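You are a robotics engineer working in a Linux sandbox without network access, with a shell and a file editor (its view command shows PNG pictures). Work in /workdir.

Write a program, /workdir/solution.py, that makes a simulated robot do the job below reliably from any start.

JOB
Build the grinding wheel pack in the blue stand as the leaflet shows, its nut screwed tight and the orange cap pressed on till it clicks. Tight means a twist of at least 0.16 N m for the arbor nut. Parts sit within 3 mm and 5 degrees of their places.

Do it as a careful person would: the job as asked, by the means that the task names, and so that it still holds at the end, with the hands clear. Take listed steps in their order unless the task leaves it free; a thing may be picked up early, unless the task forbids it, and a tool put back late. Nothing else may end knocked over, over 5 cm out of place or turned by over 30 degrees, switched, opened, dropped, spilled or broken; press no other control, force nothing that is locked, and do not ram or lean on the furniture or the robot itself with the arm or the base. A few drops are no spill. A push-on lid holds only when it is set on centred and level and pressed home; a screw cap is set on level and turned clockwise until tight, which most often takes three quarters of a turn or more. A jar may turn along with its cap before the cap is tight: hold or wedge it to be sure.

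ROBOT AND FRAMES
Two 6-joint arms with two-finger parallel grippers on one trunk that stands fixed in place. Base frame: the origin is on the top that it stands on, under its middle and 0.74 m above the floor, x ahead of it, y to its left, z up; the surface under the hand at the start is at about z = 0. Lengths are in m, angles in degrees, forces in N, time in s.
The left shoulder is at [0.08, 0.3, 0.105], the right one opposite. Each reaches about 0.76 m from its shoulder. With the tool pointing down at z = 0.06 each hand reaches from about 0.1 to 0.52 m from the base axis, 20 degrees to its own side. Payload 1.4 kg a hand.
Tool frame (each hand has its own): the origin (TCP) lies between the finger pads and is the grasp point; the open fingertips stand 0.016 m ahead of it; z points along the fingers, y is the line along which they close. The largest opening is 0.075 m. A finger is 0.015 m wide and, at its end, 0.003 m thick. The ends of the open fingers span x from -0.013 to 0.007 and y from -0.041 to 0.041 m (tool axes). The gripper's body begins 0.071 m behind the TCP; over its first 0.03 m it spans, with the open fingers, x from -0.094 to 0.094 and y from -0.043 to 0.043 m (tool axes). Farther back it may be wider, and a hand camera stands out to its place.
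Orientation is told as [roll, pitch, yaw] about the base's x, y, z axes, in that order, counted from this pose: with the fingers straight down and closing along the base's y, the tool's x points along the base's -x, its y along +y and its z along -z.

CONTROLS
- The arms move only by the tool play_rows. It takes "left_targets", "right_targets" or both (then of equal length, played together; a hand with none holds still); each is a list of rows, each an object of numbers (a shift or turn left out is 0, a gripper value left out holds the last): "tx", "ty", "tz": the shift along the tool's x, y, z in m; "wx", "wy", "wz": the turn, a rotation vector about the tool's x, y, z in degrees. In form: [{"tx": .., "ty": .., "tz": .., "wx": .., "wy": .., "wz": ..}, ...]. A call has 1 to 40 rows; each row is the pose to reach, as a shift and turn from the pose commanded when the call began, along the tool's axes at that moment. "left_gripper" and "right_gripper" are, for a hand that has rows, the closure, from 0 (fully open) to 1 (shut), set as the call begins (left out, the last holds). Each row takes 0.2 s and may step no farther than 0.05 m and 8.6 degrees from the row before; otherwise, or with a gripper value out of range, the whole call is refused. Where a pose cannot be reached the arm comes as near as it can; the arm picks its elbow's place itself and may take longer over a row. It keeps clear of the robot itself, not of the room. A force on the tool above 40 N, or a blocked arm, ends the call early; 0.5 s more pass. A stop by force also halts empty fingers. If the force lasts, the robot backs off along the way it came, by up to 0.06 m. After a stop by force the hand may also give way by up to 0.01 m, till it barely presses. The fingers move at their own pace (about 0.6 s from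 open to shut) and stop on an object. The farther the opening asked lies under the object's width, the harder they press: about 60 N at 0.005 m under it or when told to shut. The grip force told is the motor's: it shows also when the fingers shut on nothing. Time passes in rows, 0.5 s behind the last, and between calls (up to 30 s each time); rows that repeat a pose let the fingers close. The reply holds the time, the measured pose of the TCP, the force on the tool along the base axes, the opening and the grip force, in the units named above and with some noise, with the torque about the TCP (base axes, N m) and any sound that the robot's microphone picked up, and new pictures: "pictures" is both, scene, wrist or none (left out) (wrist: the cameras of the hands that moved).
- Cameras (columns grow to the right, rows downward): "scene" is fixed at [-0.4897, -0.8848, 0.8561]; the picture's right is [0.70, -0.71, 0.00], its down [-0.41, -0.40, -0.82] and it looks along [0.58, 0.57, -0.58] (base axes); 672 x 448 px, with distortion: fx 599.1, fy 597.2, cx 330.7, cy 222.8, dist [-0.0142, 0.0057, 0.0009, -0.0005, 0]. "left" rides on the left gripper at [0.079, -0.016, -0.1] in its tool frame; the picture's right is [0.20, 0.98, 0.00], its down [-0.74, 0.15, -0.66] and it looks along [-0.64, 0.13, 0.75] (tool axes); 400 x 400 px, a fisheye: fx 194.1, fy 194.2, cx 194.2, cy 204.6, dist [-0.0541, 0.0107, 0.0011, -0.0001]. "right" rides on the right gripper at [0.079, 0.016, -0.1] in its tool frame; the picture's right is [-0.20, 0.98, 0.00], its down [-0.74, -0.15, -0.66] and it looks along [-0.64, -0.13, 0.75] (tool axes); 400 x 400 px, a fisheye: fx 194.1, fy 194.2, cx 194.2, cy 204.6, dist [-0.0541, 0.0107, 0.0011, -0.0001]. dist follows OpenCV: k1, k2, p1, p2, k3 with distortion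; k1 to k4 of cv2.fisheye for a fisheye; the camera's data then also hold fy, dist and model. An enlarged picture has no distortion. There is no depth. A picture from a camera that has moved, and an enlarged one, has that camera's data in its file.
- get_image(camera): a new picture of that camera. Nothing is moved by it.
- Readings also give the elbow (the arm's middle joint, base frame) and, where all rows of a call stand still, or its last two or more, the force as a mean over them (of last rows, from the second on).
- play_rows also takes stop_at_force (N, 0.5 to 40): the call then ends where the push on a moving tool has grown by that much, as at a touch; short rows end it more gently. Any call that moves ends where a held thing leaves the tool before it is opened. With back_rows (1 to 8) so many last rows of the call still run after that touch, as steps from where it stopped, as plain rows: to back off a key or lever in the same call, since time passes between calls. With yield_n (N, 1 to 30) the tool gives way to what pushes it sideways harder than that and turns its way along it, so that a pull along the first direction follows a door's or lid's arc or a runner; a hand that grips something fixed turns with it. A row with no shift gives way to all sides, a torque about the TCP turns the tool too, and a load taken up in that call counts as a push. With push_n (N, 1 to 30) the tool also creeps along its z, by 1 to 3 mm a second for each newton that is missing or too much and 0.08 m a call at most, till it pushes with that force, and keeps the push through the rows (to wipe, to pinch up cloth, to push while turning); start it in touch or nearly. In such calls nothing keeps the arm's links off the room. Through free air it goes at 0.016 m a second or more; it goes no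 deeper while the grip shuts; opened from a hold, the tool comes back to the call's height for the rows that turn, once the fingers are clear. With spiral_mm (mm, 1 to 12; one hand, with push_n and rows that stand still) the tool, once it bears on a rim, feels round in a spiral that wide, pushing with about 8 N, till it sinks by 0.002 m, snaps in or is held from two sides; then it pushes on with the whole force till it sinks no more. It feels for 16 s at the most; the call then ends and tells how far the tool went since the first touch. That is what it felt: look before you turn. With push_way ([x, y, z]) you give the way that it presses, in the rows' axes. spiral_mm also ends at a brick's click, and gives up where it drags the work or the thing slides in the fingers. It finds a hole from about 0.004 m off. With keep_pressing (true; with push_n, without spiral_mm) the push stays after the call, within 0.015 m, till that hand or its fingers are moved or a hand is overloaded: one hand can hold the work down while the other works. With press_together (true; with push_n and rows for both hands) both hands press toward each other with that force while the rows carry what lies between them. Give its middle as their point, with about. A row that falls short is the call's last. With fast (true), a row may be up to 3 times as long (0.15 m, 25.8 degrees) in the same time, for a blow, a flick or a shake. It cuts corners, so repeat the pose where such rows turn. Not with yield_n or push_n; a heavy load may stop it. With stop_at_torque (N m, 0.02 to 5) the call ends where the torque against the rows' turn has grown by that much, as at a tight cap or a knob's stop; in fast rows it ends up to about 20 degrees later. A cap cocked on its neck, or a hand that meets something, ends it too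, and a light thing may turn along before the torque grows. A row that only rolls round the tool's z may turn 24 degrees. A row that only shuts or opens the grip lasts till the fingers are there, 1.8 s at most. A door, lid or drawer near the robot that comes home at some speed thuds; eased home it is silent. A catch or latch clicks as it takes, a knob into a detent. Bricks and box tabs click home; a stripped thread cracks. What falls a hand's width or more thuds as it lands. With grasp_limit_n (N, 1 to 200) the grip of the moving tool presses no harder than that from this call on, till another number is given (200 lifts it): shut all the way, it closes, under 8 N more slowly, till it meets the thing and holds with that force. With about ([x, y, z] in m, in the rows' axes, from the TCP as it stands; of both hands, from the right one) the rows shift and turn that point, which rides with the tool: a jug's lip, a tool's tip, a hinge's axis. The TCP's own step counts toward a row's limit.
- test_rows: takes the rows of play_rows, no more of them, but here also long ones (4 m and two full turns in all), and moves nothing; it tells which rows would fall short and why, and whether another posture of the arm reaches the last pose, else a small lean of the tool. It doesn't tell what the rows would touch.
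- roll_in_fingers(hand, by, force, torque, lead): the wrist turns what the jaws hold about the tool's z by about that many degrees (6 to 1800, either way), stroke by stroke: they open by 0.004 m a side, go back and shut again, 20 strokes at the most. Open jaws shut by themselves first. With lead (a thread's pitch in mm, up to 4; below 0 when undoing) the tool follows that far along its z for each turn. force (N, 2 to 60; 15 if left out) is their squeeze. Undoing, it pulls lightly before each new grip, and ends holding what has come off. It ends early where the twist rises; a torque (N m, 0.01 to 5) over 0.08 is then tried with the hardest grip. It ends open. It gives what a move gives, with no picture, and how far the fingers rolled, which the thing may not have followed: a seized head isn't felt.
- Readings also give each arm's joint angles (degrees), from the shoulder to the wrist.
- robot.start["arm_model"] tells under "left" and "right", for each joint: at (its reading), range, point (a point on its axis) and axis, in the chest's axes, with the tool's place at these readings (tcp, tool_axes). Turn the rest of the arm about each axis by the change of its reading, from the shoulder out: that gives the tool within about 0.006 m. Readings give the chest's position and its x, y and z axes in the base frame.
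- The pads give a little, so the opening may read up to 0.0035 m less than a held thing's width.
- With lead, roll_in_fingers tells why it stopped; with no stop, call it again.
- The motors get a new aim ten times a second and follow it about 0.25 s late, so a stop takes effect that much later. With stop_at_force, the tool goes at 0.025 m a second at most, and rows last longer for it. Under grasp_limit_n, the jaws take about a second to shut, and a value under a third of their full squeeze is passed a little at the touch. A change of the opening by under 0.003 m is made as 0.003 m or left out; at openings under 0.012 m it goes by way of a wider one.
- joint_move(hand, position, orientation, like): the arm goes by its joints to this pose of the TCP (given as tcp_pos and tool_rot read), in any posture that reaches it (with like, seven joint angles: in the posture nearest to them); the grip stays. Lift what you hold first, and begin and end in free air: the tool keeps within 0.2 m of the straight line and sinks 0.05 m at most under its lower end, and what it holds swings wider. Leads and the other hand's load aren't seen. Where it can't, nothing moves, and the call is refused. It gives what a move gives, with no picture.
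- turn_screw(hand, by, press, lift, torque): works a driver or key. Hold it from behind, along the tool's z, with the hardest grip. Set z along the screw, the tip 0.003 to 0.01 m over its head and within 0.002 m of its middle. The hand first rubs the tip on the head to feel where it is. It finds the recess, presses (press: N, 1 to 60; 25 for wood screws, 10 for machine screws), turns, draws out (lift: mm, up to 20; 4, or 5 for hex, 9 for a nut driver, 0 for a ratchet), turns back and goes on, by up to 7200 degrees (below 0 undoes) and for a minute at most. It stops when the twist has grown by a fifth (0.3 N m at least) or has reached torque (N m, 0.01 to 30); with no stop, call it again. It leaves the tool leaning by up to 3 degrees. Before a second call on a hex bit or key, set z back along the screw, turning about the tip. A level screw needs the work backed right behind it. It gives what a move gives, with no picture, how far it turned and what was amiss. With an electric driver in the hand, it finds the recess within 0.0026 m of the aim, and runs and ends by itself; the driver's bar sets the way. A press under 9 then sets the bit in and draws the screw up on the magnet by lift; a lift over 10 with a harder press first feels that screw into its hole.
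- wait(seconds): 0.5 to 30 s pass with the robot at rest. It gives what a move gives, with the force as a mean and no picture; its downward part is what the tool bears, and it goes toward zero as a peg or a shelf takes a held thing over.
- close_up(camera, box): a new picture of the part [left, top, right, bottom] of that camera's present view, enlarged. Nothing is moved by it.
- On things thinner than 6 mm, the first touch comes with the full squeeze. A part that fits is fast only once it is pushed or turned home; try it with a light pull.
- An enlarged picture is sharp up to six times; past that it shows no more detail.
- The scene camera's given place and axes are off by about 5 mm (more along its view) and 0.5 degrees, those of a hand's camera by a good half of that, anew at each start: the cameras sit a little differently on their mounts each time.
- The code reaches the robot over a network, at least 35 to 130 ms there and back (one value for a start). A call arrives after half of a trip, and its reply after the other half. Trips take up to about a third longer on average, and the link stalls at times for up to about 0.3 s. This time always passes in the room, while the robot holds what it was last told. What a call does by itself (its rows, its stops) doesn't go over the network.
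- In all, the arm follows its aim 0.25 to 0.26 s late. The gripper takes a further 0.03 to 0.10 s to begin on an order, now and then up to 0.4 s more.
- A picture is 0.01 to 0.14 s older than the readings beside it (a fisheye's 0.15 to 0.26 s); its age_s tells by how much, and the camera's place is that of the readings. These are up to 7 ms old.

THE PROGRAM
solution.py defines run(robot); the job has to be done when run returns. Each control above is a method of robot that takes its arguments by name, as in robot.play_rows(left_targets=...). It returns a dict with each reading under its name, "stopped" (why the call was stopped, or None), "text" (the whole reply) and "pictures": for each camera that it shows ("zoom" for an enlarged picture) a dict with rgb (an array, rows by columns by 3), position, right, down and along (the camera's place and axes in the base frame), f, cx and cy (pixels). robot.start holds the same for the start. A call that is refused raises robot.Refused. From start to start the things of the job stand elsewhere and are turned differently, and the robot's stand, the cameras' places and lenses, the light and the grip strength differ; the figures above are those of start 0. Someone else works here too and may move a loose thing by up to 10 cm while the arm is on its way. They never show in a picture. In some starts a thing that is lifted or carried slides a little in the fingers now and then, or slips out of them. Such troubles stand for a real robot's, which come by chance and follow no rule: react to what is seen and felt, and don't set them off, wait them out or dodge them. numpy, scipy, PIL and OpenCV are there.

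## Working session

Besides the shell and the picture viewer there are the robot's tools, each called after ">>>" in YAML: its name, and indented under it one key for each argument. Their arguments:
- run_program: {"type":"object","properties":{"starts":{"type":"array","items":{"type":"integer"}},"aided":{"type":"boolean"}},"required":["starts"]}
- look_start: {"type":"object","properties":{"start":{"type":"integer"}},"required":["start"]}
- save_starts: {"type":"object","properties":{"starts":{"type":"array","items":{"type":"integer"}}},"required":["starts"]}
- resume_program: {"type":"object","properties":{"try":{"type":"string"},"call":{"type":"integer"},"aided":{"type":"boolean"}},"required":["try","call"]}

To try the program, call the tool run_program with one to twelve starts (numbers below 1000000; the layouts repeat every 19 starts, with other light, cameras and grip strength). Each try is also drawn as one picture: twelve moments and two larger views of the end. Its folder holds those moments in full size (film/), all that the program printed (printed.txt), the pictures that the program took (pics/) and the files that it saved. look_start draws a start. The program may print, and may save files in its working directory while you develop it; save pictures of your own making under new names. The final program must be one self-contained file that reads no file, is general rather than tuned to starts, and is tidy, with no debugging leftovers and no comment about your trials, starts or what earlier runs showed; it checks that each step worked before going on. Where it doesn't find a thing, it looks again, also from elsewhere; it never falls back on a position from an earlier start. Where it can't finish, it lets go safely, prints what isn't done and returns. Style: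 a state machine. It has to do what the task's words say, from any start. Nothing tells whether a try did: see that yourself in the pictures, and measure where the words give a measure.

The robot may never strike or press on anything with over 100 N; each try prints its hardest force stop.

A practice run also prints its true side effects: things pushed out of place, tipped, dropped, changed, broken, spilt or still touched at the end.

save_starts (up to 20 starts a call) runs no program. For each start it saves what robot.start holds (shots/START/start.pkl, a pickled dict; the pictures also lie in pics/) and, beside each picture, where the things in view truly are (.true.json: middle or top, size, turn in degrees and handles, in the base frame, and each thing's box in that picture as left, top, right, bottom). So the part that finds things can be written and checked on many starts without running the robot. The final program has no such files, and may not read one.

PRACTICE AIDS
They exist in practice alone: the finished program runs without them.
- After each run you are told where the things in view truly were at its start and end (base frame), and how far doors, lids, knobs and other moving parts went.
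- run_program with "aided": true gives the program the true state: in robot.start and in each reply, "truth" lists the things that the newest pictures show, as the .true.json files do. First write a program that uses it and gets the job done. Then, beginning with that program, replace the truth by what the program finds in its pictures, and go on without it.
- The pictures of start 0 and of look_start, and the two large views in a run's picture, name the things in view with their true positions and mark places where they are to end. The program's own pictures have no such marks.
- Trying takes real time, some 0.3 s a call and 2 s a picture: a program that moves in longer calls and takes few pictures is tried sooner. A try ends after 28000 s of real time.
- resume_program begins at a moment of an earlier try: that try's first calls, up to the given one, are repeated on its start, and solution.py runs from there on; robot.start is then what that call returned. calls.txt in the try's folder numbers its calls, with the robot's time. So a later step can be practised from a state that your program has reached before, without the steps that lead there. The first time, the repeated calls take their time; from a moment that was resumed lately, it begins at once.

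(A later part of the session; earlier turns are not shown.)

```bash
cd /workdir/dev && ls && wc -l kin.py cam.py shapes.py things.py arm.py room.py see.py job.py && cat build.sh && diff <(cat solution_060.py) <(cat ../solution.py) | head -150
```

```text
arm.py
bak44
bak51
bak58
build.sh
cal.pkl
cam.py
debug.py
edit.py
exp1.py
exp2.py
exp3.py
exp4.py
exp5.py
exphead.py
job.py
job_v1.py
kin.py
kin0.py
kinx.py
layouts.pkl
mkres.py
peek.py
peek2.py
res.py
res2.py
room.py
see.py
self.pkl
shapes.py
shapes_old.py
shim.py
solution_040.py
solution_041.py
solution_054.py
solution_060.py
t1.py
t10.py
t11.py
t12.py
t13.py
t14.py
t15.py
t16.py
t17.py
t18.py
t19.py
t2.py
t20.py
t21.py
t22.py
t23.py
t24.py
t25.py
t26.py
t27.py
t28.py
t29.py
t3.py
t30.py
t31.py
t32.py
t33.py
t4.py
t40.py
t41.py
t42.py
t43.py
t44.py
t45.py
t46.py
t47.py
t48.py
t49.py
t5.py
t50.py
t51.py
t52.py
t53.py
t54.py
t55.py
t56.py
t6.py
t60.py
t61.py
t62.py
t63.py
t64.py
t7.py
t8.py
t9.py
things.py
util.py
x1.py
x10.py
x11.py
x2.py
x20.py
x3.py
x4.py
x5.py
x6.py
x7.py
x8.py
x9.py
  188 kin.py
   65 cam.py
  188 shapes.py
   94 things.py
  315 arm.py
  172 room.py
  200 see.py
  747 job.py
 1969 total
#!/bin/sh
cd /workdir/dev
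cat kin.py cam.py shapes.py things.py arm.py room.py $( [ -f see.py ] && echo see.py ) job.py "$@" > ../solution.py
python -c "compile(open('../solution.py').read(),'solution.py','exec')"
709a710,714
>     def relax(self):
>         """Let the held part's weight rest on what it stands on, so that the arm does not spring when it lets go."""
>         for _ in range(2):
>             self.play(list(np.linspace(self.command, self.reading, 5)))
> 
1107,1108c1112,1116
<     def fallen_arbor_spots(self, lost_at, stand):
<         """Poses round where the arbor was lost that show against the table, not the fence; the nearer score higher."""
---
>     def fallen_arbor_spots(self, lost_at, rolled, stand):
>         """Poses round where the arbor was lost that show against the table, not the fence; the nearer score higher.
> 
>         It may stand upright close by, or lie up to `rolled` away.
>         """
1110c1118
<         for cell, (slope, within) in itertools.product(TABLE[::20, ::20].reshape(-1, 3), ((0.0, 0.12), (1.7, 0.25))):
---
>         for cell, (slope, within) in itertools.product(TABLE[::20, ::20].reshape(-1, 3), ((0, 0.12), (1.7, rolled))):
1286a1295
>         self.vain_searches = 0  # how often a search has come to nothing
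1445c1454
<                 places = chart.fallen_arbor_spots(self.last_seen[ARBOR], self.stand)
---
>                 places = chart.fallen_arbor_spots(self.last_seen[ARBOR], 0.25 + 0.12 * self.vain_searches, self.stand)
1623c1632
<         """Open the fingers; slowly at first for the arbor, which is tall and easily tipped."""
---
>         """Open the fingers; gently for the arbor, which is tall and easily tipped."""
1626a1636
>             arm.relax()
1697d1706
<         self.vain_searches = 0
1749c1758
<         """Look round for the parts, from other places each time; the low ones only once the tall arbor is known."""
---
>         """Look round for the parts, from other places each time; not from low ones while the arbor may stand unseen."""
1755c1764,1766
<         safe = ((arm, tool) for arm, tool in stations if tool[2, 3] > 0.19 or ARBOR in (*self.lying, *self.mounted))
---
>         has_fallen = self.handled and self.vain_searches
>         safe = ((arm, tool) for arm, tool in stations
>                 if tool[2, 3] > 0.19 or has_fallen or ARBOR in (*self.lying, *self.mounted))
1958a1970,2097
> 
> 
> # ===== DEBUG LAYER =====
> import pickle, time, traceback, functools as _ft
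> np.set_printoptions(precision=1, suppress=True, linewidth=200)
> _U=np.array([1e3]*3+[57.3]*3); _LOG=open('log.txt','w'); _IMS=[]; _FITS=[]; _G={'n':0,'truth':{},'t':0}
> def _p(*a): print('[%d %.0fs]'%(_G['n'],_G['t']),*a,file=_LOG,flush=True)
> class _Robot:
>     def __init__(s,r): s.r=r; s.start=r.start; s.Refused=r.Refused; s._see(r.start)
>     def _see(s,o):
>         if o.get('truth'):
>             names={t['name'] for t in o['truth']}
>             for n in names:
>                 new=[t for t in o['truth'] if t['name']==n]
>                 _G['truth'][n]=new+[t for t in _G['truth'].get(n,[]) if all(t['centre']!=u['centre'] for u in new)][:(2 if n=='red spacer' else 1)-len(new)]
>     def __getattr__(s,name):
>         def call(**k):
>             o=getattr(s.r,name)(**k); _G['n']+=1; _G['t']=o.get('time_s',_G['t']); s._see(o)
>             extra=[l for l in o['text'].split('\n') if l and not l.startswith(('left_','right_','chest','time_s','truth')) and 'joints allow' not in l and 'icture' not in l and 'every row is' not in l]
>             if extra and name not in ('close_up','get_image'): _p('   TEXT',name,extra)
>             if name=='wait': _p('   WAIT')
>             if 'leant' in o['text']: print(_G['n'],extra[0][:60])
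>             return o
>         return call
> def _draw(view,solids,placed,label):
>     img=(255*(view.rgb/255)**.7).astype('uint8')
>     try:
>         _,at,n,_,o=contour(view,solids,placed,7)
>         for a,oo in zip(at,o): cv2.circle(img,tuple(int(v*16) for v in a),12,(255,0,255) if oo else (0,255,255),-1,cv2.LINE_AA,4)
>     except Exception: pass
>     img=cv2.resize(img,(400,400)); cv2.putText(img,label,(4,18),0,.55,(0,0,0),3); cv2.putText(img,label,(4,18),0,.55,(255,255,0),1)
>     return img
> _TN={'arbor':'grinding arbor','orange cap':'thread cap','first red spacer':'red spacer','second red spacer':'red spacer'}
> _locate=locate
> def locate(view,solids,guess,doubt,*a,**k):
>     f=_locate(view,solids,guess,doubt,*a,**k)
>     part=[p for p in PACK if p.solids is solids]; name=part[0].name if part else 'stand' if solids[0] is STAND[0] else 'other'
>     s=''
>     if part and _G['truth'].get(_TN.get(name,name)):
>         c=apply(f.placed,UP*part[0].height/2); t=min(_G['truth'][_TN.get(name,name)],key=lambda t:np.linalg.norm(t['centre']-c))
>         s='| vs truth %s tilt %s'%((c-t['centre'])*1000,t['tilt'])
>     _p('  fit#%d'%len(_IMS),name,'m %.2f'%f.match,'at',f.placed[:3,3]*1000,'tilt %.1f'%np.degrees(np.arccos(np.clip(f.placed[2,2],-1,1))),'moved',difference(f.placed,guess)*_U,s)
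>     _IMS.append(cv2.imencode('.jpg',_draw(view,solids,inverse(view.frame)@f.placed,'%d %s %.2f'%(len(_IMS),name,f.match))[...,::-1],[1,88])[1])
>     _FITS.append(dict(name=name,n=getattr(view,'_n',0),frame=view.frame,guess=guess,doubt=doubt,fit=tuple(f),a=a))
>     return f
> _vi=View.__init__
> def _vinit(s,p): _vi(s,p); s._n=_G['n']
> View.__init__=_vinit
> _follow=Arm.follow
> def _fol(s,path,gap=None,**k):
>     _follow(s,path,gap,**k); r=s.reply
>     _p('    move',s.side[0],len(path),'miss',difference(s.tool,fk(s.side,path[-1]))*_U,'lead',np.degrees(s.lead),'F',np.array(r.get(s.side+'_mean force',r[s.side+'_ft_force'])),'T',r[s.side+'_wrist_torque'],'z %.1f'%(s.tool[2,3]*1000))
> Arm.follow=_fol
> _grip=Arm.grip
> def _gr(s,*a,**k): _grip(s,*a,**k); _p('    grip',a,'gap %.1f'%(s.gap*1000),s.reply[s.side+'_gripper_force'])
> Arm.grip=_gr
> import io, zlib, base64
> _STATES={}
> _CLS={c.__name__:c for c in list(globals().values()) if isinstance(c,type) and c.__module__==Job.__module__}
> class _Pk(pickle.Pickler):
>     def persistent_id(s,o):
>         if isinstance(o,Part): return ('part',PACK.index(o))
>         if isinstance(o,_Robot): return ('robot',0)
>         if isinstance(o,type) and _CLS.get(o.__name__) is o: return ('cls',o.__name__)
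>         if isinstance(o,np.ndarray) and o.size>50000: return ('none',0)
> def _dump(job):
>     b=io.BytesIO(); _Pk(b).dump(job); return base64.b64encode(zlib.compress(b.getvalue())).decode()
> def _undump(txt,robot):
>     u=pickle.Unpickler(io.BytesIO(zlib.decompress(base64.b64decode(txt))))
>     class U(pickle.Unpickler):
>         def persistent_load(s,p): return {'part':lambda:PACK[p[1]],'robot':lambda:robot,'cls':lambda:_CLS[p[1]],'none':lambda:None}[p[0]]()
>     return U(io.BytesIO(zlib.decompress(base64.b64decode(txt)))).load()
> def _wrap(name):
>     f=getattr(Job,name)
>     def g(s,*a,**k):
>         _STATES[_G['n']]=(name,_dump(s))
>         _G['job']=s; _p('==',name,s.part.name if len(s.mounted)<len(PACK) else '')
>         try: return f(s,*a,**k)
>         except Setback as e: _p('!! SETBACK',e); print('setback',_G['n'],name,s.part.name if len(s.mounted)<len(PACK) else '',':',str(e)[-75:][:50] if 'stopped' in str(e) else e); raise
>     setattr(Job,name,g)
> for _s in State:
>     if hasattr(Job,_s.name.lower()): _wrap(_s.name.lower())
> _pg=Bench.grasps
> def _plan(s,*a,**k):
>     for g in _pg(s,*a,**k):
>         _p('  grasp',g.arm.side,'turn %.0f lean %.0f lift %s'%(np.degrees(g.heading-g.arm.bearing(a[1][:3,3])),np.degrees(g.lean),g.lift),g.roll); yield g
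> Bench.grasps=_plan
> _run=run
> def run(robot):
>     t=time.process_time()
>     try: _run(_Robot(robot))
>     except Setback: pass
>     except Exception: print(traceback.format_exc()[-700:])
>     finally:
>         pickle.dump(_STATES,open('states.pkl','wb')); pickle.dump((_IMS,_FITS),open('fits.pkl','wb')); print('calls',_G['n'],'cpu %.0f'%(time.process_time()-t))
> _note=Bench.note
> def _nt(s,part,placed): _p('  note',part.name,placed[:3,3]*1000); return _note(s,part,placed)
> Bench.note=_nt
> def _tr(*names):
>     T=_G['truth']; return ' | '.join('%s %s y%s t%s'%(n[-5:],T[n][0]['centre'],T[n][0]['yaw'],T[n][0]['tilt']) for n in names if n in T)
> _twist=Bench.twist
> def _tw(s,b,push=0.,**k):
>     a=s.turn; t=_twist(s,b,push,**k); T=_G['truth']
>     if a>b: _p('  twist push %s Tz %.2f z %.1f'%(push,t,s.load_height*1000),_tr('arbor nut','grinding arbor'),'rel %s'%((T['arbor nut'][0]['yaw']-T['grinding arbor'][0]['yaw'])%360) if 'arbor nut' in T else '')
>     return t
> Bench.twist=_tw
```

```bash
cd /workdir/dev && sed -n 1,420p job.py
```

```text
# ---------------------------------------------------------------- the bench: what is known of it, and working on it

HOVER = 0.012  # how high over the socket or the arbor's tip a part is lined up
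SEAT_PLAY, SEAT_TILT = 0.003, 0.08  # how far a mounted part may be off its place
THREAD_START, THREAD_PITCH, STROKE, TIGHT = 0.168, 0.0015, np.radians(55), 0.16
# Where a hand looks from: how far out from its arm's base, how high, and with what lean.
HIGH_VIEW, NEAR_VIEW, FAR_VIEW = (0.24, 0.22, 0.35), (0.19, 0.15, 0.0), (0.38, 0.2, 0.45)
# Where to aim beside the axis (ahead of the hand, to its left), by how often the part has caught.
AIMS = np.array([(-0.5, 0), (-1, 0), (-3, 0), (2.5, 0), (-0.5, 0), (-1, 2.5), (-1, -2.5), (-5.5, 0), (4.5, 0)]) / 1000


def grip_width(part):
    return 2 * (SHAFT_RADIUS if part is ARBOR else part.radius)


def open_gap(part):
    return min(FULL_GAP, grip_width(part) + (0.03 if part is ARBOR else 0.014))


def footing(part, placed):
    """The frame that grasps are told in: the part's own, or a level one under the waist of a toppled part."""
    if tilt(placed) < TOPPLED:
        return placed
    return pose(position=apply(placed, UP * part.waist) - UP * (part.pinch + 0.002 + 0.006 * np.sin(tilt(placed))))


class Grasp(collections.namedtuple('Grasp', 'arm part heading lean lift roll')):
    """A way to take a part: `lift` raises the fingertips above its pinch height, `roll` tips the hand sideways."""

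    def tool(self, placed, above=0.0):
        rolled = footing(self.part, placed) @ pose(rot(self.roll * level(self.heading)), UP * self.part.height / 2)
        return rolled @ grasp_pose(self.part, self.heading, self.lean, self.lift + above - self.part.height / 2)

    def approach(self, placed):
        return self.tool(placed, self.part.height - self.part.pinch + 0.025)

    def is_like(self, other):
        return self.arm is other.arm and abs(self.heading - other.heading) < 0.3 and abs(self.lean - other.lean) < 0.15


def pinches(part):
    """The (lift, roll) pairs that keep both fingertips on the part's side."""
    rolls = (0.0,) if part is ARBOR else (0.0, 0.12, -0.12, 0.24, -0.24)
    return [(lift, roll) for lift in np.arange(0, 0.009, 0.002) for roll in rolls
            if part.pinch + lift + part.radius * abs(roll) < part.height - (0.002 if roll else 0.0035)]


def centred(part, hold):
    """The part's pose in the hand once the fingers have drawn it square to their middle."""
    pinch = pose(position=UP * max(part.pinch, part.height / 2))
    held, flat = hold @ pinch, np.array([1, 0, 1])
    return pose(swing(held[:3, 2], unit(held[:3, 2] * flat)) @ held[:3, :3], held[:3, 3] * flat) @ inverse(pinch)


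def station(arm, heading, out, height, lean, turn=0.0):
    """A pose of the tool, told from its arm's base."""
    return pose(tool_axes(heading + turn, lean), BASES[arm.side] + level(heading) * out + UP * height)


class Bench:
    """What has been seen of the bench, and the looks and moves that the job's steps are made of."""

    def __init__(self, robot):
        self.arms = [Arm(robot, side) for side in BASES]
        self.arms[1].other, self.arms[0].other = self.arms
        self.arm = self.arms[0]  # the arm at work
        self.boards, self.leaflets, self.duster, self.holder = [], [], [], []
        self.stand = None  # the stand's pose on the table
        self.axis = None  # the stand's pose as the working hand last saw it
        self.lying, self.last_seen, self.mounted = {}, {}, []
        self.vain_searches = 0  # how often a search has come to nothing
        self.handled = None  # the part that was gripped last, the only one that may have fallen
        self.tried, self.catches = [], 0  # the grasps tried on the present part, and how often it has caught
        self.height, self.turn = 0.0, 0.0  # the nut's height, and the hand's turn about it

    @property
    def to_do(self):
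        return PACK[len(self.mounted):]

    @property
    def part(self):
        return self.to_do[0]

    # ------------------------------------------------------------ moving about

    def blocks(self, without=None):
        blocks = SURROUNDINGS + self.duster + self.holder
        blocks += [block for board in self.boards for block in board_blocks(board)]
        blocks += [block for leaflet in self.leaflets for block in leaflet_blocks(leaflet)]
        blocks += [block for part, placed in self.lying.items() if part is not without
                   for block in part_blocks(part, placed)]
        return blocks + (stand_blocks(self.stand, self.mounted) if self.stand is not None else [])

    def space(self, arm, gap=None, without=None, alone=False):
        """The arm's free space; `alone` leaves out its load and the other arm."""
        blocks, hand = self.blocks(without), hand_balls(arm.side, arm.gap if gap is None else gap)
        if not alone:
            other = arm.other
            blocks.append(cuboid(other.tool, [-0.1, -0.05, -0.22], [0.1, 0.05, 0.016]))
            blocks.append(cuboid(chain(other.side, other.q)[2], [-0.03, -0.06, 0.32], [0.31, 0.06, 0.47]))
            if arm.part:
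                hand = np.concatenate([hand, load_balls(arm.part, arm.hold)])
        return Space(arm.side, blocks, hand)

    def travel(self, tool, gap=None):
        arm = self.arm
        arm.follow(self.space(arm, gap).route(arm.q, reach(arm.side, tool)), gap)

    def park(self):
        arm, space = self.arm, self.space(self.arm)
        outward = np.sign(BASES[arm.side][1])
        poses = [station(arm, outward * heading, 0.23, 0.25, 0.5) for heading in (0.9, 0.6, 0.3, 0.0)]
        self.travel(max(poses, key=lambda tool: min(space.room_at(tool), 0.02)), None if arm.part else FULL_GAP)

    def use(self, arm):
        """Go on with this arm, once the other is out of its way."""
        if arm is not self.arm:
            self.park()
        self.arm = arm
        return arm

    def tour(self, stations):
        """Bring a hand to each of these (arm, pose) pairs that is free."""
        for arm, tool in stations:
            if self.space(arm, FULL_GAP, alone=True).room_at(tool) > 0.005:
                with contextlib.suppress(NoWay):
                    self.use(arm)
                    self.travel(tool, FULL_GAP)
                    yield arm

    def outlooks(self, *views, shift=0.0):
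        return [(arm, station(arm, (heading + shift) * (-1) ** k, *view))
                for k, view in enumerate(views) for arm in self.arms for heading in np.linspace(-1.25, 1.25, 5)]

    def is_over_stand(self, placed):
        return self.stand is not None and apart(placed, self.stand) < 0.04

    def entry(self, part):
        return raised(self.stand, (SOCKET_TOP if part is ARBOR else ARBOR_TIP) + HOVER)

    def back_off(self):
        """Lift the hand clear of the arbor, or of the table, as far as it reaches straight up."""
        arm = self.arm
        clear = self.entry(self.part)[2, 3] - arm.load[2, 3] if arm.part else ARBOR_TIP + 0.04 - arm.tool[2, 3]
        lift = clear if self.is_over_stand(arm.tool) else min(0.02 + self.part.height, 0.2 - arm.tool[2, 3])
        if lift > 0.005:
            with contextlib.suppress(NoWay):
                arm.glide(raised(arm.tool, lift), 0.012, free=False)

    # ------------------------------------------------------------ looking

    def pack_solids(self):
        return STAND + [solid for part in self.mounted for solid in part.lifted(part.seat)]

    def chart(self):
        view = self.arm.picture()
        view.covers += [(LEAFLET, inverse(view.frame) @ leaflet) for leaflet in self.leaflets]
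        if self.mounted:
            view.covers.append((PACK_COVER, inverse(view.frame) @ self.stand))
        return Chart(view)

    def look_at(self, part, guess, doubt, covers=(), slide=0.0):
        """The pose of a part that should be about at `guess`, or up to `slide` farther down its own axis."""
        guesses = [guess @ pose(position=-UP * way) for way in np.arange(0.0, slide + 0.001, 0.008)]
        spare = 0.006 + 2 * np.sqrt(doubt[0, 0]) + part.height * np.sqrt(doubt[3, 3])
        view = self.arm.zoom(np.concatenate([apply(placed, part.outline(spare)) for placed in guesses]))
        view.covers += [(solids, inverse(view.frame) @ placed) for solids, placed in covers]
        fit = max((locate_part(view, part, placed, doubt) for placed in guesses), key=lambda fit: fit.match)
        if fit.match < 0.37 or colour_share(view, part, fit.placed) < 0.5:
            raise Lost(f'the {part.name} is not where it was expected')
        return unspun(fit.placed)

    def look_at_load(self, turn=0.08):
        """See how the held part sits in the fingers. It may have slid; the heavy arbor, while it hangs, a long way."""
        arm = self.arm
        guess = arm.tool @ centred(arm.part, arm.hold)
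        slide = 0.032 if arm.part is ARBOR and 0 < lean_of(arm.hold) < 0.9 and tilt(guess) < TOPPLED else 0.0
        try:
            placed = self.look_at(arm.part, guess, spread(0.003, turn), slide=slide)
        except Lost:
            placed = self.look_at(arm.part, guess, spread(0.007, 0.3), slide=slide)
        arm.hold = inverse(arm.tool) @ placed

    def look_at_stand(self):
        arm = self.arm
        view = arm.zoom(apply(self.stand, STAND_CORNERS))
        part_at = arm.load if arm.part else raised(self.stand, self.part.seat)
        view.covers.append((self.part.solids, inverse(view.frame) @ part_at))
        fit = locate(view, self.pack_solids(), self.stand, spread(0.005, [0.005, 0.005, 0.03]), COARSE_TO_FINE[1:])
        if fit.match < 0.4:
            self.find_stand()
            raise Setback('the stand is not where it was')
        self.axis, self.stand = fit.placed, on_table(fit.placed)

    def find_stand(self):
        for spot in stand_spots(Chart(self.arm.picture())):
            view = self.arm.zoom(apply(spot, STAND_CORNERS))
            fit = locate(view, self.pack_solids(), spot, spread(0.02, [0.02, 0.02, 0.1]), COARSE_TO_FINE)
            if fit.match > 0.45:
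                self.stand = on_table(fit.placed)
                return

    def look_on_arbor(self, part):
        """Where the part is: on its seat, or else stuck somewhere above it."""
        heights = [part.seat + 0.008] if part is ARBOR else np.arange(part.seat + 0.008, ARBOR_TIP + 0.008, 0.015)
        guesses = [(part.seat, spread([0.002, 0.002, 0.005], 0.03))]
        guesses += [(height, spread([0.003, 0.003, 0.008], 0.3)) for height in heights]
        covers = [(self.pack_solids(), self.axis)]
        for height, doubt in guesses:
            with contextlib.suppress(Lost):
                placed = self.look_at(part, self.axis @ pose(position=UP * height), doubt, covers)
                if placed[2, 3] - self.axis[2, 3] > part.seat - SEAT_PLAY:
                    return placed
        raise Lost(f'the {part.name} is not on the stand')

    def is_taken(self, spot, sought):
        """Whether a known part lies at the spot. Only the handled part may have fallen onto another."""
        return any(apart(spot, placed) < part.radius + 0.01 for part, placed in self.lying.items()
                   if sought is not self.handled or alike(part, sought))

    def likely_spots(self):
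        """The (spot, part) pairs where a missing part may lie in the hand's view, the likeliest first."""
        chart, spots = self.chart(), []
        for part in self.to_do:
            if part in self.lying:
                continue
            if part is not ARBOR:
                places = chart.spots_like(part)
            elif self.handled:
                places = chart.fallen_arbor_spots(self.last_seen[ARBOR], 0.25 + 0.12 * self.vain_searches, self.stand)
            else:
                places = chart.arbor_spots(self.boards)
            spots += [(score, spot, part) for score, spot in places]
        return [(spot, part) for _, spot, part in sorted(spots, key=lambda entry: -entry[0])]

    def scan(self):
        """Look for the missing parts from where the hand is."""
        looked = []
        for spot, part in self.likely_spots():
            off_duster = min((gap_to(block, spot[:3, 3]) for block in self.duster), default=1.0)
            is_old = any(np.allclose(spot, other, atol=0.015) and alike(part, kind) for other, kind in looked)
            if is_old or part in self.lying or not off_duster or self.is_taken(spot, part):
                continue
            looked.append((spot, part))
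            kin = [part] + [other for other in self.to_do if other is not part and alike(part, other)]
            found = identify(self.arm, kin, spot, 0.45 if off_duster > 0.05 else 0.55, self.handled)
            if found and not self.is_taken(found[1], part):
                twins = [other for other in self.to_do if other.sections == found[0].sections]
                self.note(min(twins, key=lambda twin: twin in self.lying), found[1])

    def note(self, part, placed):
        self.lying[part] = self.last_seen[part] = placed
        if part is ARBOR and not self.handled:
            holder = [holder_block(board, placed) for board in self.boards if apart(board, placed) < 0.11]
            self.holder = holder or self.holder
        return placed

    def resting(self, part, placed):
        """The part's pose, lifted out of the table or the board if it was seen to lie too low."""
        offsets = [np.abs(apply(inverse(board), placed[:3, 3])[:2]) for board in self.boards]
        on_board = any(np.all(offset < [0.08, 0.122]) for offset in offsets)
        return raised(placed, max(0.0, BOARD_TOP * on_board - part.lowest(placed)))

    # ------------------------------------------------------------ choosing how to take up and lay down

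    def can_mount(self, space, part, hold, spare):
        """Whether a hand that holds the part like this can bring it over the stand, with this much to spare."""
        lean, leeway = np.degrees(lean_of(hold)), 1000 * spare
        above = raised(self.entry(part), 0.006 + spare)
        turns = (-0.6, 0.6) if part is NUT else (0.0,)
        return (5 + leeway < lean < (35 if part in (NUT, CAP) else 47) - leeway
                and all(space.room_at(carrying(space.side, hold, above, turn)) > 0 for turn in turns))

    def leans(self, arm, part):
        """The leans of the hand (degrees) with which this arm can mount the part."""
        space = self.space(arm, grip_width(part), alone=True)
        return [lean for lean in range(10, 43, 2)
                if self.can_mount(space, part, inverse(grasp_pose(part, 0.0, np.radians(lean))), 0.004)]

    def rated_grasps(self, part, placed, arm):
        """The (cost, grasp) pairs of this arm, whatever may be in their way."""
        mounting, axis = self.leans(arm, part), placed[:3, 2] @ footing(part, placed)[:3, :3]
        for turn in range(-120, 121, 10):
            heading = arm.bearing(placed[:3, 3]) + np.radians(turn)
            ahead, across, upward = axis @ rot(UP * heading)
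            if abs(across) > 0.12:
                continue
            base = 0.25 * abs(turn) + 40 * np.linalg.norm(placed[:3, 3] - BASES[arm.side])
            base += 50 * sum(other.arm is arm and abs(other.heading - heading) < 0.4 for other in self.tried)
            for lean, (lift, roll) in itertools.product({*range(-54, 43, 6), *mounting[:1]}, pinches(part)):
                held = 2 * round((lean + np.degrees(np.arctan2(ahead, upward))) / 2)
                held = (held + 180) % 360 - 180
                awkward = abs(held - part.lean) + 60 * (held not in mounting) + 4 * max(0, abs(held) - 54)
                grasp = Grasp(arm, part, heading, np.radians(lean), lift, roll)
                yield base + awkward + 5000 * lift + 250 * abs(roll), grasp

    def grasps(self, part, placed, arms):
        """The ways to take the part that touch nothing else, the best first. Little room adds to a grasp's cost."""
        axes, tall = footing(part, placed)[:3, :3], [block for block in self.blocks(part) if top(block) > 0.09]
        spaces = {arm: self.space(arm, open_gap(part), part, alone=True) for arm in arms}
        among_tall = {arm: Space(arm.side, tall, spaces[arm].hand) for arm in arms}
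        rated = [pair for arm in arms for pair in self.rated_grasps(part, placed, arm)]
        options = [(cost, number, False, grasp) for number, (cost, grasp) in enumerate(rated)]
        heapq.heapify(options)
        while options:
            cost, number, is_free, grasp = heapq.heappop(options)
            if is_free:
                yield grasp
                continue
            space, tool = spaces[grasp.arm], grasp.tool(placed)
            room = space.room_at(tool)
            if room <= -0.006 or space.room_at(grasp.approach(placed)) <= 0.003:
                continue
            aside = min(space.room_at(pose(position=0.004 * axes @ way) @ tool) for way in compass(4))
            off_tall = min(among_tall[grasp.arm].room_at(grasp.tool(placed, up)) for up in (0.0, 0.01, 0.02, 0.03))
            if off_tall > 0.002:
                cost += min(80, 15000 * max(0.0, 0.0005 - aside)) + 30000 * max(0.0, -0.001 - room)
                cost += np.interp(off_tall, [0.002, 0.01, 0.025], [160, 30, 0])
                heapq.heappush(options, (cost, number, True, grasp))

    def come_to(self, part, placed, arms):
        """Bring a hand over the part for the best grasp that it can get to, and note that grasp as tried."""
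        barred = []
        for grasp in itertools.islice(self.grasps(part, self.resting(part, placed), arms), 400):
            if any(grasp.is_like(other) for other in barred):
                continue
            barred.append(grasp)
            arm = self.use(grasp.arm)
            if abs(arm.gap - open_gap(part)) > 0.004:
                arm.grip(open_gap(part))
            with contextlib.suppress(NoWay):
                path = self.space(arm).route(arm.q, reach(arm.side, grasp.approach(placed)))
                if arm.can_follow(path + straight(arm.side, grasp.approach(placed), grasp.tool(placed), 0.02)):
                    self.tried.append(grasp)
                    arm.follow(path)
                    return grasp
        raise NoWay(f'no hand can get at the {part.name}')

    def settings(self, part):
        """Poses to let the held part go in: level, else tipped so little that it rights itself, else on its side."""
        yield np.eye(4)
        lean = lean_of(self.arm.hold)
        for most, fall in ((0.65, 0.0), (0.85, 0.012), (1.2, 0.045)):
            slant = lean - np.clip(lean, -most, most)
            if 0 < abs(slant) < part.tipping - 0.1:
                yield pose(rot([0, slant, 0]), UP * (part.radius * abs(np.sin(slant)) + fall))
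        yield pose(rot([0, np.copysign(np.pi / 2, lean), 0]), UP * part.radius)

    def free_spots(self, part, space):
        """Places on the table and between the boards' pegs with room for the part."""
        spots = [pose(position=(x, self.stand[1, 3] + y, 0))
                 for x in np.arange(0.1, 0.46, 0.02) for y in np.arange(-0.46, 0.47, 0.02)]
        spots += [pose(position=apply(board, [0, y, BOARD_TOP])) for board in self.boards for y in (-0.0425, 0.0425)]
        rim = np.column_stack([compass(12) * (part.radius + 0.02) + UP * 0.003, np.full(12, 0.002)])
        balls = np.concatenate([rim, rim * [0.4, 0.4, 1, 1]])
        return [spot for spot in spots if space.distances(move_balls(spot, balls)).min() > 0]

    def plan_rest(self, part):
        """A pose, and a turn of the hand, to lay the part down in so that an arm can take it up for mounting."""
        giver, giving = self.arm, self.space(self.arm, open_gap(part))
        spots, now, options = self.free_spots(part, giving), giver.load[:3, 3], []
        for taker in self.arms:
            taking = self.space(taker, open_gap(part), alone=True)
            for lean, spot in itertools.product(self.leans(taker, part)[::3], spots):
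                span = np.linalg.norm(spot[:3, 3] - BASES[taker.side])
                cost = abs(lean - part.lean) + 200 * abs(span - 0.32) + 30 * np.linalg.norm(spot[:3, 3] - now)
                tool = spot @ grasp_pose(part, taker.bearing(spot[:3, 3]), np.radians(lean))
                options.append((cost, taking, spot, tool))
        options.sort(key=lambda option: option[0])
        for target in self.settings(part):
            turns = sorted(np.radians([0, 30, -30, 60, -60, 100, -100]), key=lambda turn: target[0, 2] * np.cos(turn))
            for _, taking, spot, tool in options:
                if taking.room_at(raised(tool, 0.01)) <= 0.006:
                    continue
                for turn in turns:
                    placed = spot @ pose(rot(UP * (giver.bearing(spot[:3, 3]) + turn))) @ target
                    if all(giving.room_at(giver.carrying(raised(placed, up), turn)) > 0.008 for up in (0.015, 0.025)):
                        return unspun(placed), turn
        raise Setback(f'there is no place to lay the {part.name} down')

    # ------------------------------------------------------------ gripping, and moving along and about the arbor

    def take(self, part):
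        self.handled = part
        self.arm.grip(0.0)
        if not self.holds(part):
            raise Setback(f'the fingers missed the {part.name}')

    def holds(self, part):
        """Whether the fingers' gap suits the part; the arbor may hang by its thinner, threaded end."""
        return -(0.009 if part is ARBOR else 0.005) < self.arm.gap - grip_width(part) < 0.002

    def lift(self, grasp, placed):
        """Lift the gripped part clear of where it lay. An arbor that slides down to its thread is set back."""
        arm, part = self.arm, grasp.part
        lifted = grasp.tool(placed, 0.045 if part is ARBOR else 0.028)
        arm.glide(lifted, free=False)
        arm.settle(lifted, 0.012, 0.008, free=False)
        if part is ARBOR and arm.gap < grip_width(part) - 0.004:
            arm.glide(grasp.tool(placed, 0.028), 0.004, free=False)
            self.let_go()
            self.note(part, placed)
            raise Setback('the arbor slid in the fingers')
        if self.is_over_stand(placed):
            self.back_off()

    def let_go(self):
        """Open the fingers; gently for the arbor, which is tall and easily tipped."""
        arm = self.arm
        part, arm.part = arm.part, None
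        if part is ARBOR:
            arm.relax()
            arm.grip(0.0, 8)
            arm.grip(grip_width(part) + 0.003, 8)
        arm.grip(open_gap(part))

    def on_axis(self, height, turn=0.0):
        """The tool's pose that puts the held part on the stand's axis at this height."""
```

```bash
cd /workdir/dev && sed -n 420,750p job.py
```

```text
        """The tool's pose that puts the held part on the stand's axis at this height."""
        return self.arm.carrying(self.axis @ pose(position=UP * height), turn)

    @property
    def load_height(self):
        return (inverse(self.axis) @ self.arm.load)[2, 3]

    def hover(self, height, turn=0.0):
        """Bring the held part onto the axis at this height, and see that it is there."""
        arm = self.arm
        aim = rot(UP * (arm.bearing(self.stand[:3, 3]) + turn))[:, :2] @ AIMS[self.catches]
        arm.hold = inverse(arm.tool) @ pose(position=-aim) @ arm.load
        for _ in range(4):
            arm.settle(self.on_axis(height, turn), 0.001, 0.003)
            self.look_at_stand()
            if apart(arm.load, self.axis @ pose(position=UP * height)) < 0.0014:
                break

    def lower(self, height, at_least, turn=0.0):
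        """Move the held part down the axis, a little at a time so that it never presses hard where it catches."""
        for stage in [*np.arange(self.load_height - 0.018, height + 0.004, -0.018), height]:
            self.arm.glide(self.on_axis(stage, turn), 0.003, free=False)
            if self.load_height > stage + 0.009:
                break
        if self.load_height > at_least:
            raise Setback(f'the {self.part.name} caught on its way down')

    def twist(self, end, push=0.0, step=0.1):
        """Turn the hand about the arbor at the nut's height, pushing down; gives the twist felt at the end."""
        arm, turns = self.arm, np.linspace(self.turn, end, int(abs(end - self.turn) / step) + 2)[1:]
        path = [reach(arm.side, self.on_axis(self.height + 0.001, turn)) for turn in turns]
        arm.follow(path, push=-UP * push, free=False)
        self.turn = end
        force, torque = arm.reply[arm.side + '_ft_force'], arm.reply[arm.side + '_wrist_torque']
        return float((torque + np.cross(arm.tool[:3, 3] - arm.load[:3, 3], force))[2])

    def stroke(self):
        """The turns at which a clockwise stroke of the hand begins and ends."""
        space = self.space(self.arm, alone=True)
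        turns = [turn for turn in np.linspace(-STROKE, STROKE, 23)
                 if space.room_at(self.on_axis(ARBOR_TIP + HOVER, turn)) > 0]
        return max([0.3, *turns]), min([-0.3, *turns])

    def regrip_nut(self, turn):
        arm = self.arm
        arm.grip(open_gap(NUT))
        self.twist(turn, step=0.12)
        arm.settle(self.on_axis(self.height + 0.001, turn), 0.0015, 0.0015)
        self.take(NUT)


# ---------------------------------------------------------------- the job, as a state machine

State = enum.Enum('State', 'RISE CALIBRATE MAP SEARCH PICK PASS_ON ALIGN INSERT SLIDE THREAD SCREW TIGHTEN PRESS '
                           'CHECK RECOVER FINISH')
PATIENCE = 30  # how often a state may be entered for one part
VAIN_SEARCHES = 4  # how often a search may come to nothing


class Job(Bench):
    """Each state is a method that does its step, checks it and names the next state."""

    def __init__(self, robot):
        super().__init__(robot)
        self.failed = self.trouble = None  # the state that last went wrong, and how
        self.is_fast = False  # whether the nut was felt to be tight, or the cap heard to click

    def work(self, state):
        visits = collections.Counter()
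        while state is not State.FINISH and visits[state, self.part] < PATIENCE:
            visits[state, self.part] += 1
            try:
                state = getattr(self, state.name.lower())()
            except (Setback, np.linalg.LinAlgError) as setback:
                print(f'Setback with the {self.part.name}: {setback}')
                self.failed, self.trouble, state = state, setback, State.RECOVER
        self.finish()

    def rise(self):
        """Lift both hands above all that stands on the table."""
        for arm in self.arms:
            arm.glide(pose(tool_axes(0, 0.35), [*arm.tool[:2, 3], 0.23]), 0.02, free=False)
            arm.anchor()
        return State.CALIBRATE

    def calibrate(self):
        """Find the stand, and learn each arm's errors by looking at it from several sides."""
        calibration = Calibration(self.arms)
        for arm in self.arms:
            headings = -np.sign(BASES[arm.side][1]) * np.array([0.65, 0.2, 1.1, -0.3])
            for _ in self.tour((arm, station(arm, heading, *HIGH_VIEW)) for heading in headings):
                if any(calibration.see_stand(arm, spot) for spot in stand_spots(self.chart())):
                    break
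        if calibration.stand is None:
            raise Setback('the blue stand was not found')
        for arm in self.arms:
            place = calibration.stand[:3, 3]
            bearing, span = arm.bearing(place), np.linalg.norm(place - BASES[arm.side])
            views = ((0.25, 0.22, 0.21, 0.4, -0.75), (-0.2, 0.25, 0.21, 0.35, 0.7), (0, 0.2, 0.2, 0.22),
                     (0, span - 0.06, 0.22, 0.75), (0, span - 0.01, 0.2, 0.7 if span > 0.48 else 0.5))
            fingers_seen = 0
            for _ in self.tour((arm, station(arm, bearing + aside, *view)) for aside, *view in views):
                fingers_seen += fingers_seen < 2 and calibration.see_fingers(arm)
                calibration.see_stand(arm, calibration.stand)
        self.stand = calibration.stand
        return State.MAP

    def map(self):
        """Find the things to keep clear of."""
        charts = [Chart(arm.picture()) for arm in self.tour(self.outlooks(HIGH_VIEW))]
        if not charts:
            raise Setback('no hand could get to a place to look from')
        self.boards, self.leaflets, self.duster = find_boards(charts), find_leaflets(charts), find_duster(charts)
        return State.SEARCH

    def search(self):
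        """Look round for the parts, from other places each time; not from low ones while the arbor may stand unseen."""
        part = self.part
        stations = self.outlooks(HIGH_VIEW, NEAR_VIEW, FAR_VIEW, shift=0.2 * np.sin(2 * self.vain_searches))
        if part in self.last_seen:
            stations.sort(key=lambda pair: apart(pair[1], self.last_seen[part]))
        wanted = [part] if part in self.last_seen else self.to_do
        has_fallen = self.handled and self.vain_searches
        safe = ((arm, tool) for arm, tool in stations
                if tool[2, 3] > 0.19 or has_fallen or ARBOR in (*self.lying, *self.mounted))
        for _ in self.tour(safe):
            self.scan()
            if all(other in self.lying for other in wanted):
                break
        if part in self.lying:
            return State.PICK
        self.vain_searches += 1
        self.trouble = f'the {part.name} was not found'
        return State.MAP if self.vain_searches < VAIN_SEARCHES else State.FINISH

    def pick(self):
        """Close in on the next part, looking at it twice on the way, and take it up."""
        part = self.part
        if part not in self.lying:
            return State.SEARCH
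        placed = self.resting(part, self.lying[part])
        sway = 0.3 if part is not ARBOR else 0.01 if tilt(placed) < 0.06 else 0.05
        arm = self.come_to(part, placed, self.arms).arm
        placed = self.note(part, self.look_at(part, placed, spread([0.008, 0.008, 0.005], sway)))
        self.tried.pop()
        grasp = self.come_to(part, placed, [arm])
        arm.settle(grasp.tool(placed, 0.004), 0.008, 0.008)
        placed = self.note(part, self.look_at(part, placed, spread(0.003, min(sway, 0.05))))
        arm.settle(grasp.tool(placed), 0.0015, 0.001, free=False)
        self.take(part)
        arm.part, arm.hold, self.catches = part, inverse(arm.tool) @ self.lying.pop(part), 0
        is_half_mounted = self.is_over_stand(placed) and abs(placed[2, 3] - part.seat - 0.004) < 0.008
        if is_half_mounted and part in (NUT, CAP):
            self.look_at_stand()
            self.height, self.turn = self.load_height, grasp.heading - arm.bearing(placed[:3, 3])
            return State.SCREW if part is NUT else State.PRESS
        self.is_fast = False
        self.lift(grasp, placed)
        with contextlib.suppress(Lost):
            self.look_at_load(0.3 if grasp.roll else 0.08)
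        return State.ALIGN

    def pass_on(self):
        """Lay the held part down where it can be taken up in a better way."""
        arm, part = self.arm, self.arm.part
        spot, turn = self.plan_rest(part)
        self.travel(arm.carrying(raised(spot, 0.025), turn))
        with contextlib.suppress(Lost):
            self.look_at_load()
        arm.glide(arm.carrying(raised(spot, -0.002), turn), 0.004, free=False)
        self.let_go()
        self.note(part, spot)
        self.tried = []
        self.back_off()
        if 0.5 < tilt(spot) < part.tipping:
            del self.lying[part]
        return State.PICK

    def align(self):
        """Carry the part over the stand, and see both from there; if the part has slid, line it up again."""
        arm, part = self.arm, self.part
        if self.catches >= len(AIMS) or not self.can_mount(self.space(arm, alone=True), part, arm.hold, 0.0):
            return State.PASS_ON
        self.travel(arm.carrying(raised(self.entry(part), 0.006)))
        arm.glide(arm.carrying(self.entry(part)))
        before = arm.load
        try:
            self.look_at_load()
        except Lost:
            return State.PASS_ON if self.holds(part) else State.RECOVER
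        if np.linalg.norm(difference(unspun(arm.load), unspun(before)) / ([0.005] * 3 + [0.1] * 3)) > 1:
            return State.ALIGN
        self.look_at_stand()
        return {ARBOR: State.INSERT, NUT: State.THREAD, CAP: State.PRESS}.get(part, State.SLIDE)

    def insert(self):
        """Set the arbor into the stand's socket."""
        self.hover(SOCKET_TOP + 0.005)
        self.lower(ARBOR.seat + 0.001, ARBOR.seat + 0.01)
        self.let_go()
        return State.CHECK

    def slide(self):
        """Lead a spacer, wheel or washer down the arbor, as far as the arbor's tip leaves room for the hand."""
        hold, seat = self.arm.hold, self.part.seat
        palm_on_tip = ARBOR_TIP - (0.071 + hold[2, 3]) / -hold[2, 2]
        self.hover(ARBOR_TIP + 0.004)
        self.lower(max(seat + 0.001, palm_on_tip + 0.012), max(seat + 0.012, SHAFT_TOP - 0.003))
        self.let_go()
        return State.CHECK

    def thread(self):
        """Wind the hand back, and set the nut level onto the thread."""
        self.height, self.turn = ARBOR_TIP + HOVER, 0.0
        self.twist(self.stroke()[0])
        self.look_at_load()
        self.look_at_stand()
        self.hover(ARBOR_TIP + 0.004, self.turn)
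        self.lower(THREAD_START, THREAD_START + 0.006, self.turn)
        self.height = THREAD_START
        return State.SCREW

    def screw(self):
        """Run the nut down, stroke by stroke, until it is near its seat and two strokes in a row go harder."""
        first, last = self.stroke()
        turns_to_go = (self.height - NUT.seat) / THREAD_PITCH
        felt = []
        while len(felt) * (first - last) < 2 * np.pi * (1.2 * turns_to_go + 1.5):
            if self.turn < first:
                self.regrip_nut(first)
            self.height = max(NUT.seat, self.height - THREAD_PITCH * (first - last) / (2 * np.pi))
            felt.append(self.twist(last, push=10))
            self.twist(last)
            if self.height <= NUT.seat and len(felt) > 2 and min(felt[-2:]) > np.percentile(felt, 25) + 0.06:
                break
        return State.TIGHTEN

    def tighten(self):
        """Turn the nut while pushing the arbor into its socket, whose friction holds it until the nut is tight.

        A stroke with open fingers tells how much of the twist that is felt is the arm's own friction.
        """
        self.arm.grip(open_gap(NUT))
        self.twist(0.3)
        idle, felt = self.twist(-0.3), []
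        for push in (27, 31):
            self.regrip_nut(0.3)
            self.twist(0.3, push / 2)
            felt.append(self.twist(-0.3, push) - idle)
            self.twist(-0.3)
        self.is_fast = max(felt) >= TIGHT
        print(f'The nut was turned with a twist of {max(felt):.2f} N m.')
        self.let_go()
        return State.CHECK

    def press(self):
        """Set the cap on the arbor's tip, and push harder step by step until it clicks."""
        arm = self.arm
        if self.load_height > ARBOR_TIP + 0.002:
            self.hover(ARBOR_TIP + 0.004)
        clicks = arm.clicks
        for push in (0, 6, 12, 18, 24, 30):
            arm.glide(self.on_axis(self.load_height if push else CAP.seat), 0.002, push=-UP * push, free=False)
            if arm.clicks > clicks:
                break
        arm.glide(self.on_axis(self.load_height), free=False)
        self.is_fast |= arm.clicks > clicks
        if not self.is_fast:
            raise Setback('the cap did not click')
        self.let_go()
        return State.CHECK

    def check(self):
        """Draw the empty hand back and see whether the part sits where it belongs."""
        part = self.part
        self.back_off()
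        self.look_at_stand()
        self.last_seen[part] = self.stand
        placed = self.note(part, self.look_on_arbor(part))
        seen = inverse(self.axis) @ placed
        if seen[2, 3] > part.seat + SEAT_PLAY or tilt(seen) > SEAT_TILT:
            raise Setback(f'the {part.name} does not sit right')
        if part in (NUT, CAP) and not self.is_fast:
            raise Setback(f'the {part.name} is not fast')
        del self.lying[part]
        self.mounted.append(part)
        self.tried, self.is_fast, self.trouble = [], False, None
        return State.PICK if self.to_do else State.FINISH

    def recover(self):
        """Get the hand clear after a setback, and find the step to go on with."""
        arm, part = self.arm, self.part
        if self.stand is None:
            return State.CALIBRATE
        at_stand = arm.part is not None and self.is_over_stand(arm.load)
        self.catches += self.failed in (State.INSERT, State.SLIDE, State.THREAD, State.PRESS)
        if arm.part and (not self.holds(part) or at_stand and self.failed in (State.SCREW, State.TIGHTEN)):
            self.last_seen[part] = arm.load
            if not at_stand and arm.load[2, 3] < 0.05:
                self.note(part, self.resting(part, on_table(arm.load)))
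            arm.part = None
        if not arm.part and arm.gap < open_gap(part) - 0.004:
            arm.grip(open_gap(part))
        self.back_off()
        if arm.part or at_stand:
            return State.ALIGN if arm.part else State.CHECK
        if isinstance(self.trouble, (Lost, NoWay)):
            self.lying.pop(part, None)
        if isinstance(self.trouble, NoWay):
            return State.MAP
        return State.PICK if part in self.lying else State.SEARCH

    def finish(self):
        """Lay down what is still held, draw the hand clear, and tell how far the job got."""
        for step in (self.back_off, self.pass_on) * 3:
            if self.arm.part:
                with contextlib.suppress(Setback):
                    step()
        with contextlib.suppress(Setback):
            self.park()
        if self.to_do:
            print(f'Not done ({self.trouble or "too many attempts"}):', ', '.join(part.name for part in self.to_do))
        else:
            print('The wheel pack is built, and its cap has clicked.')


def run(robot):
    Job(robot).work(State.RISE)
```

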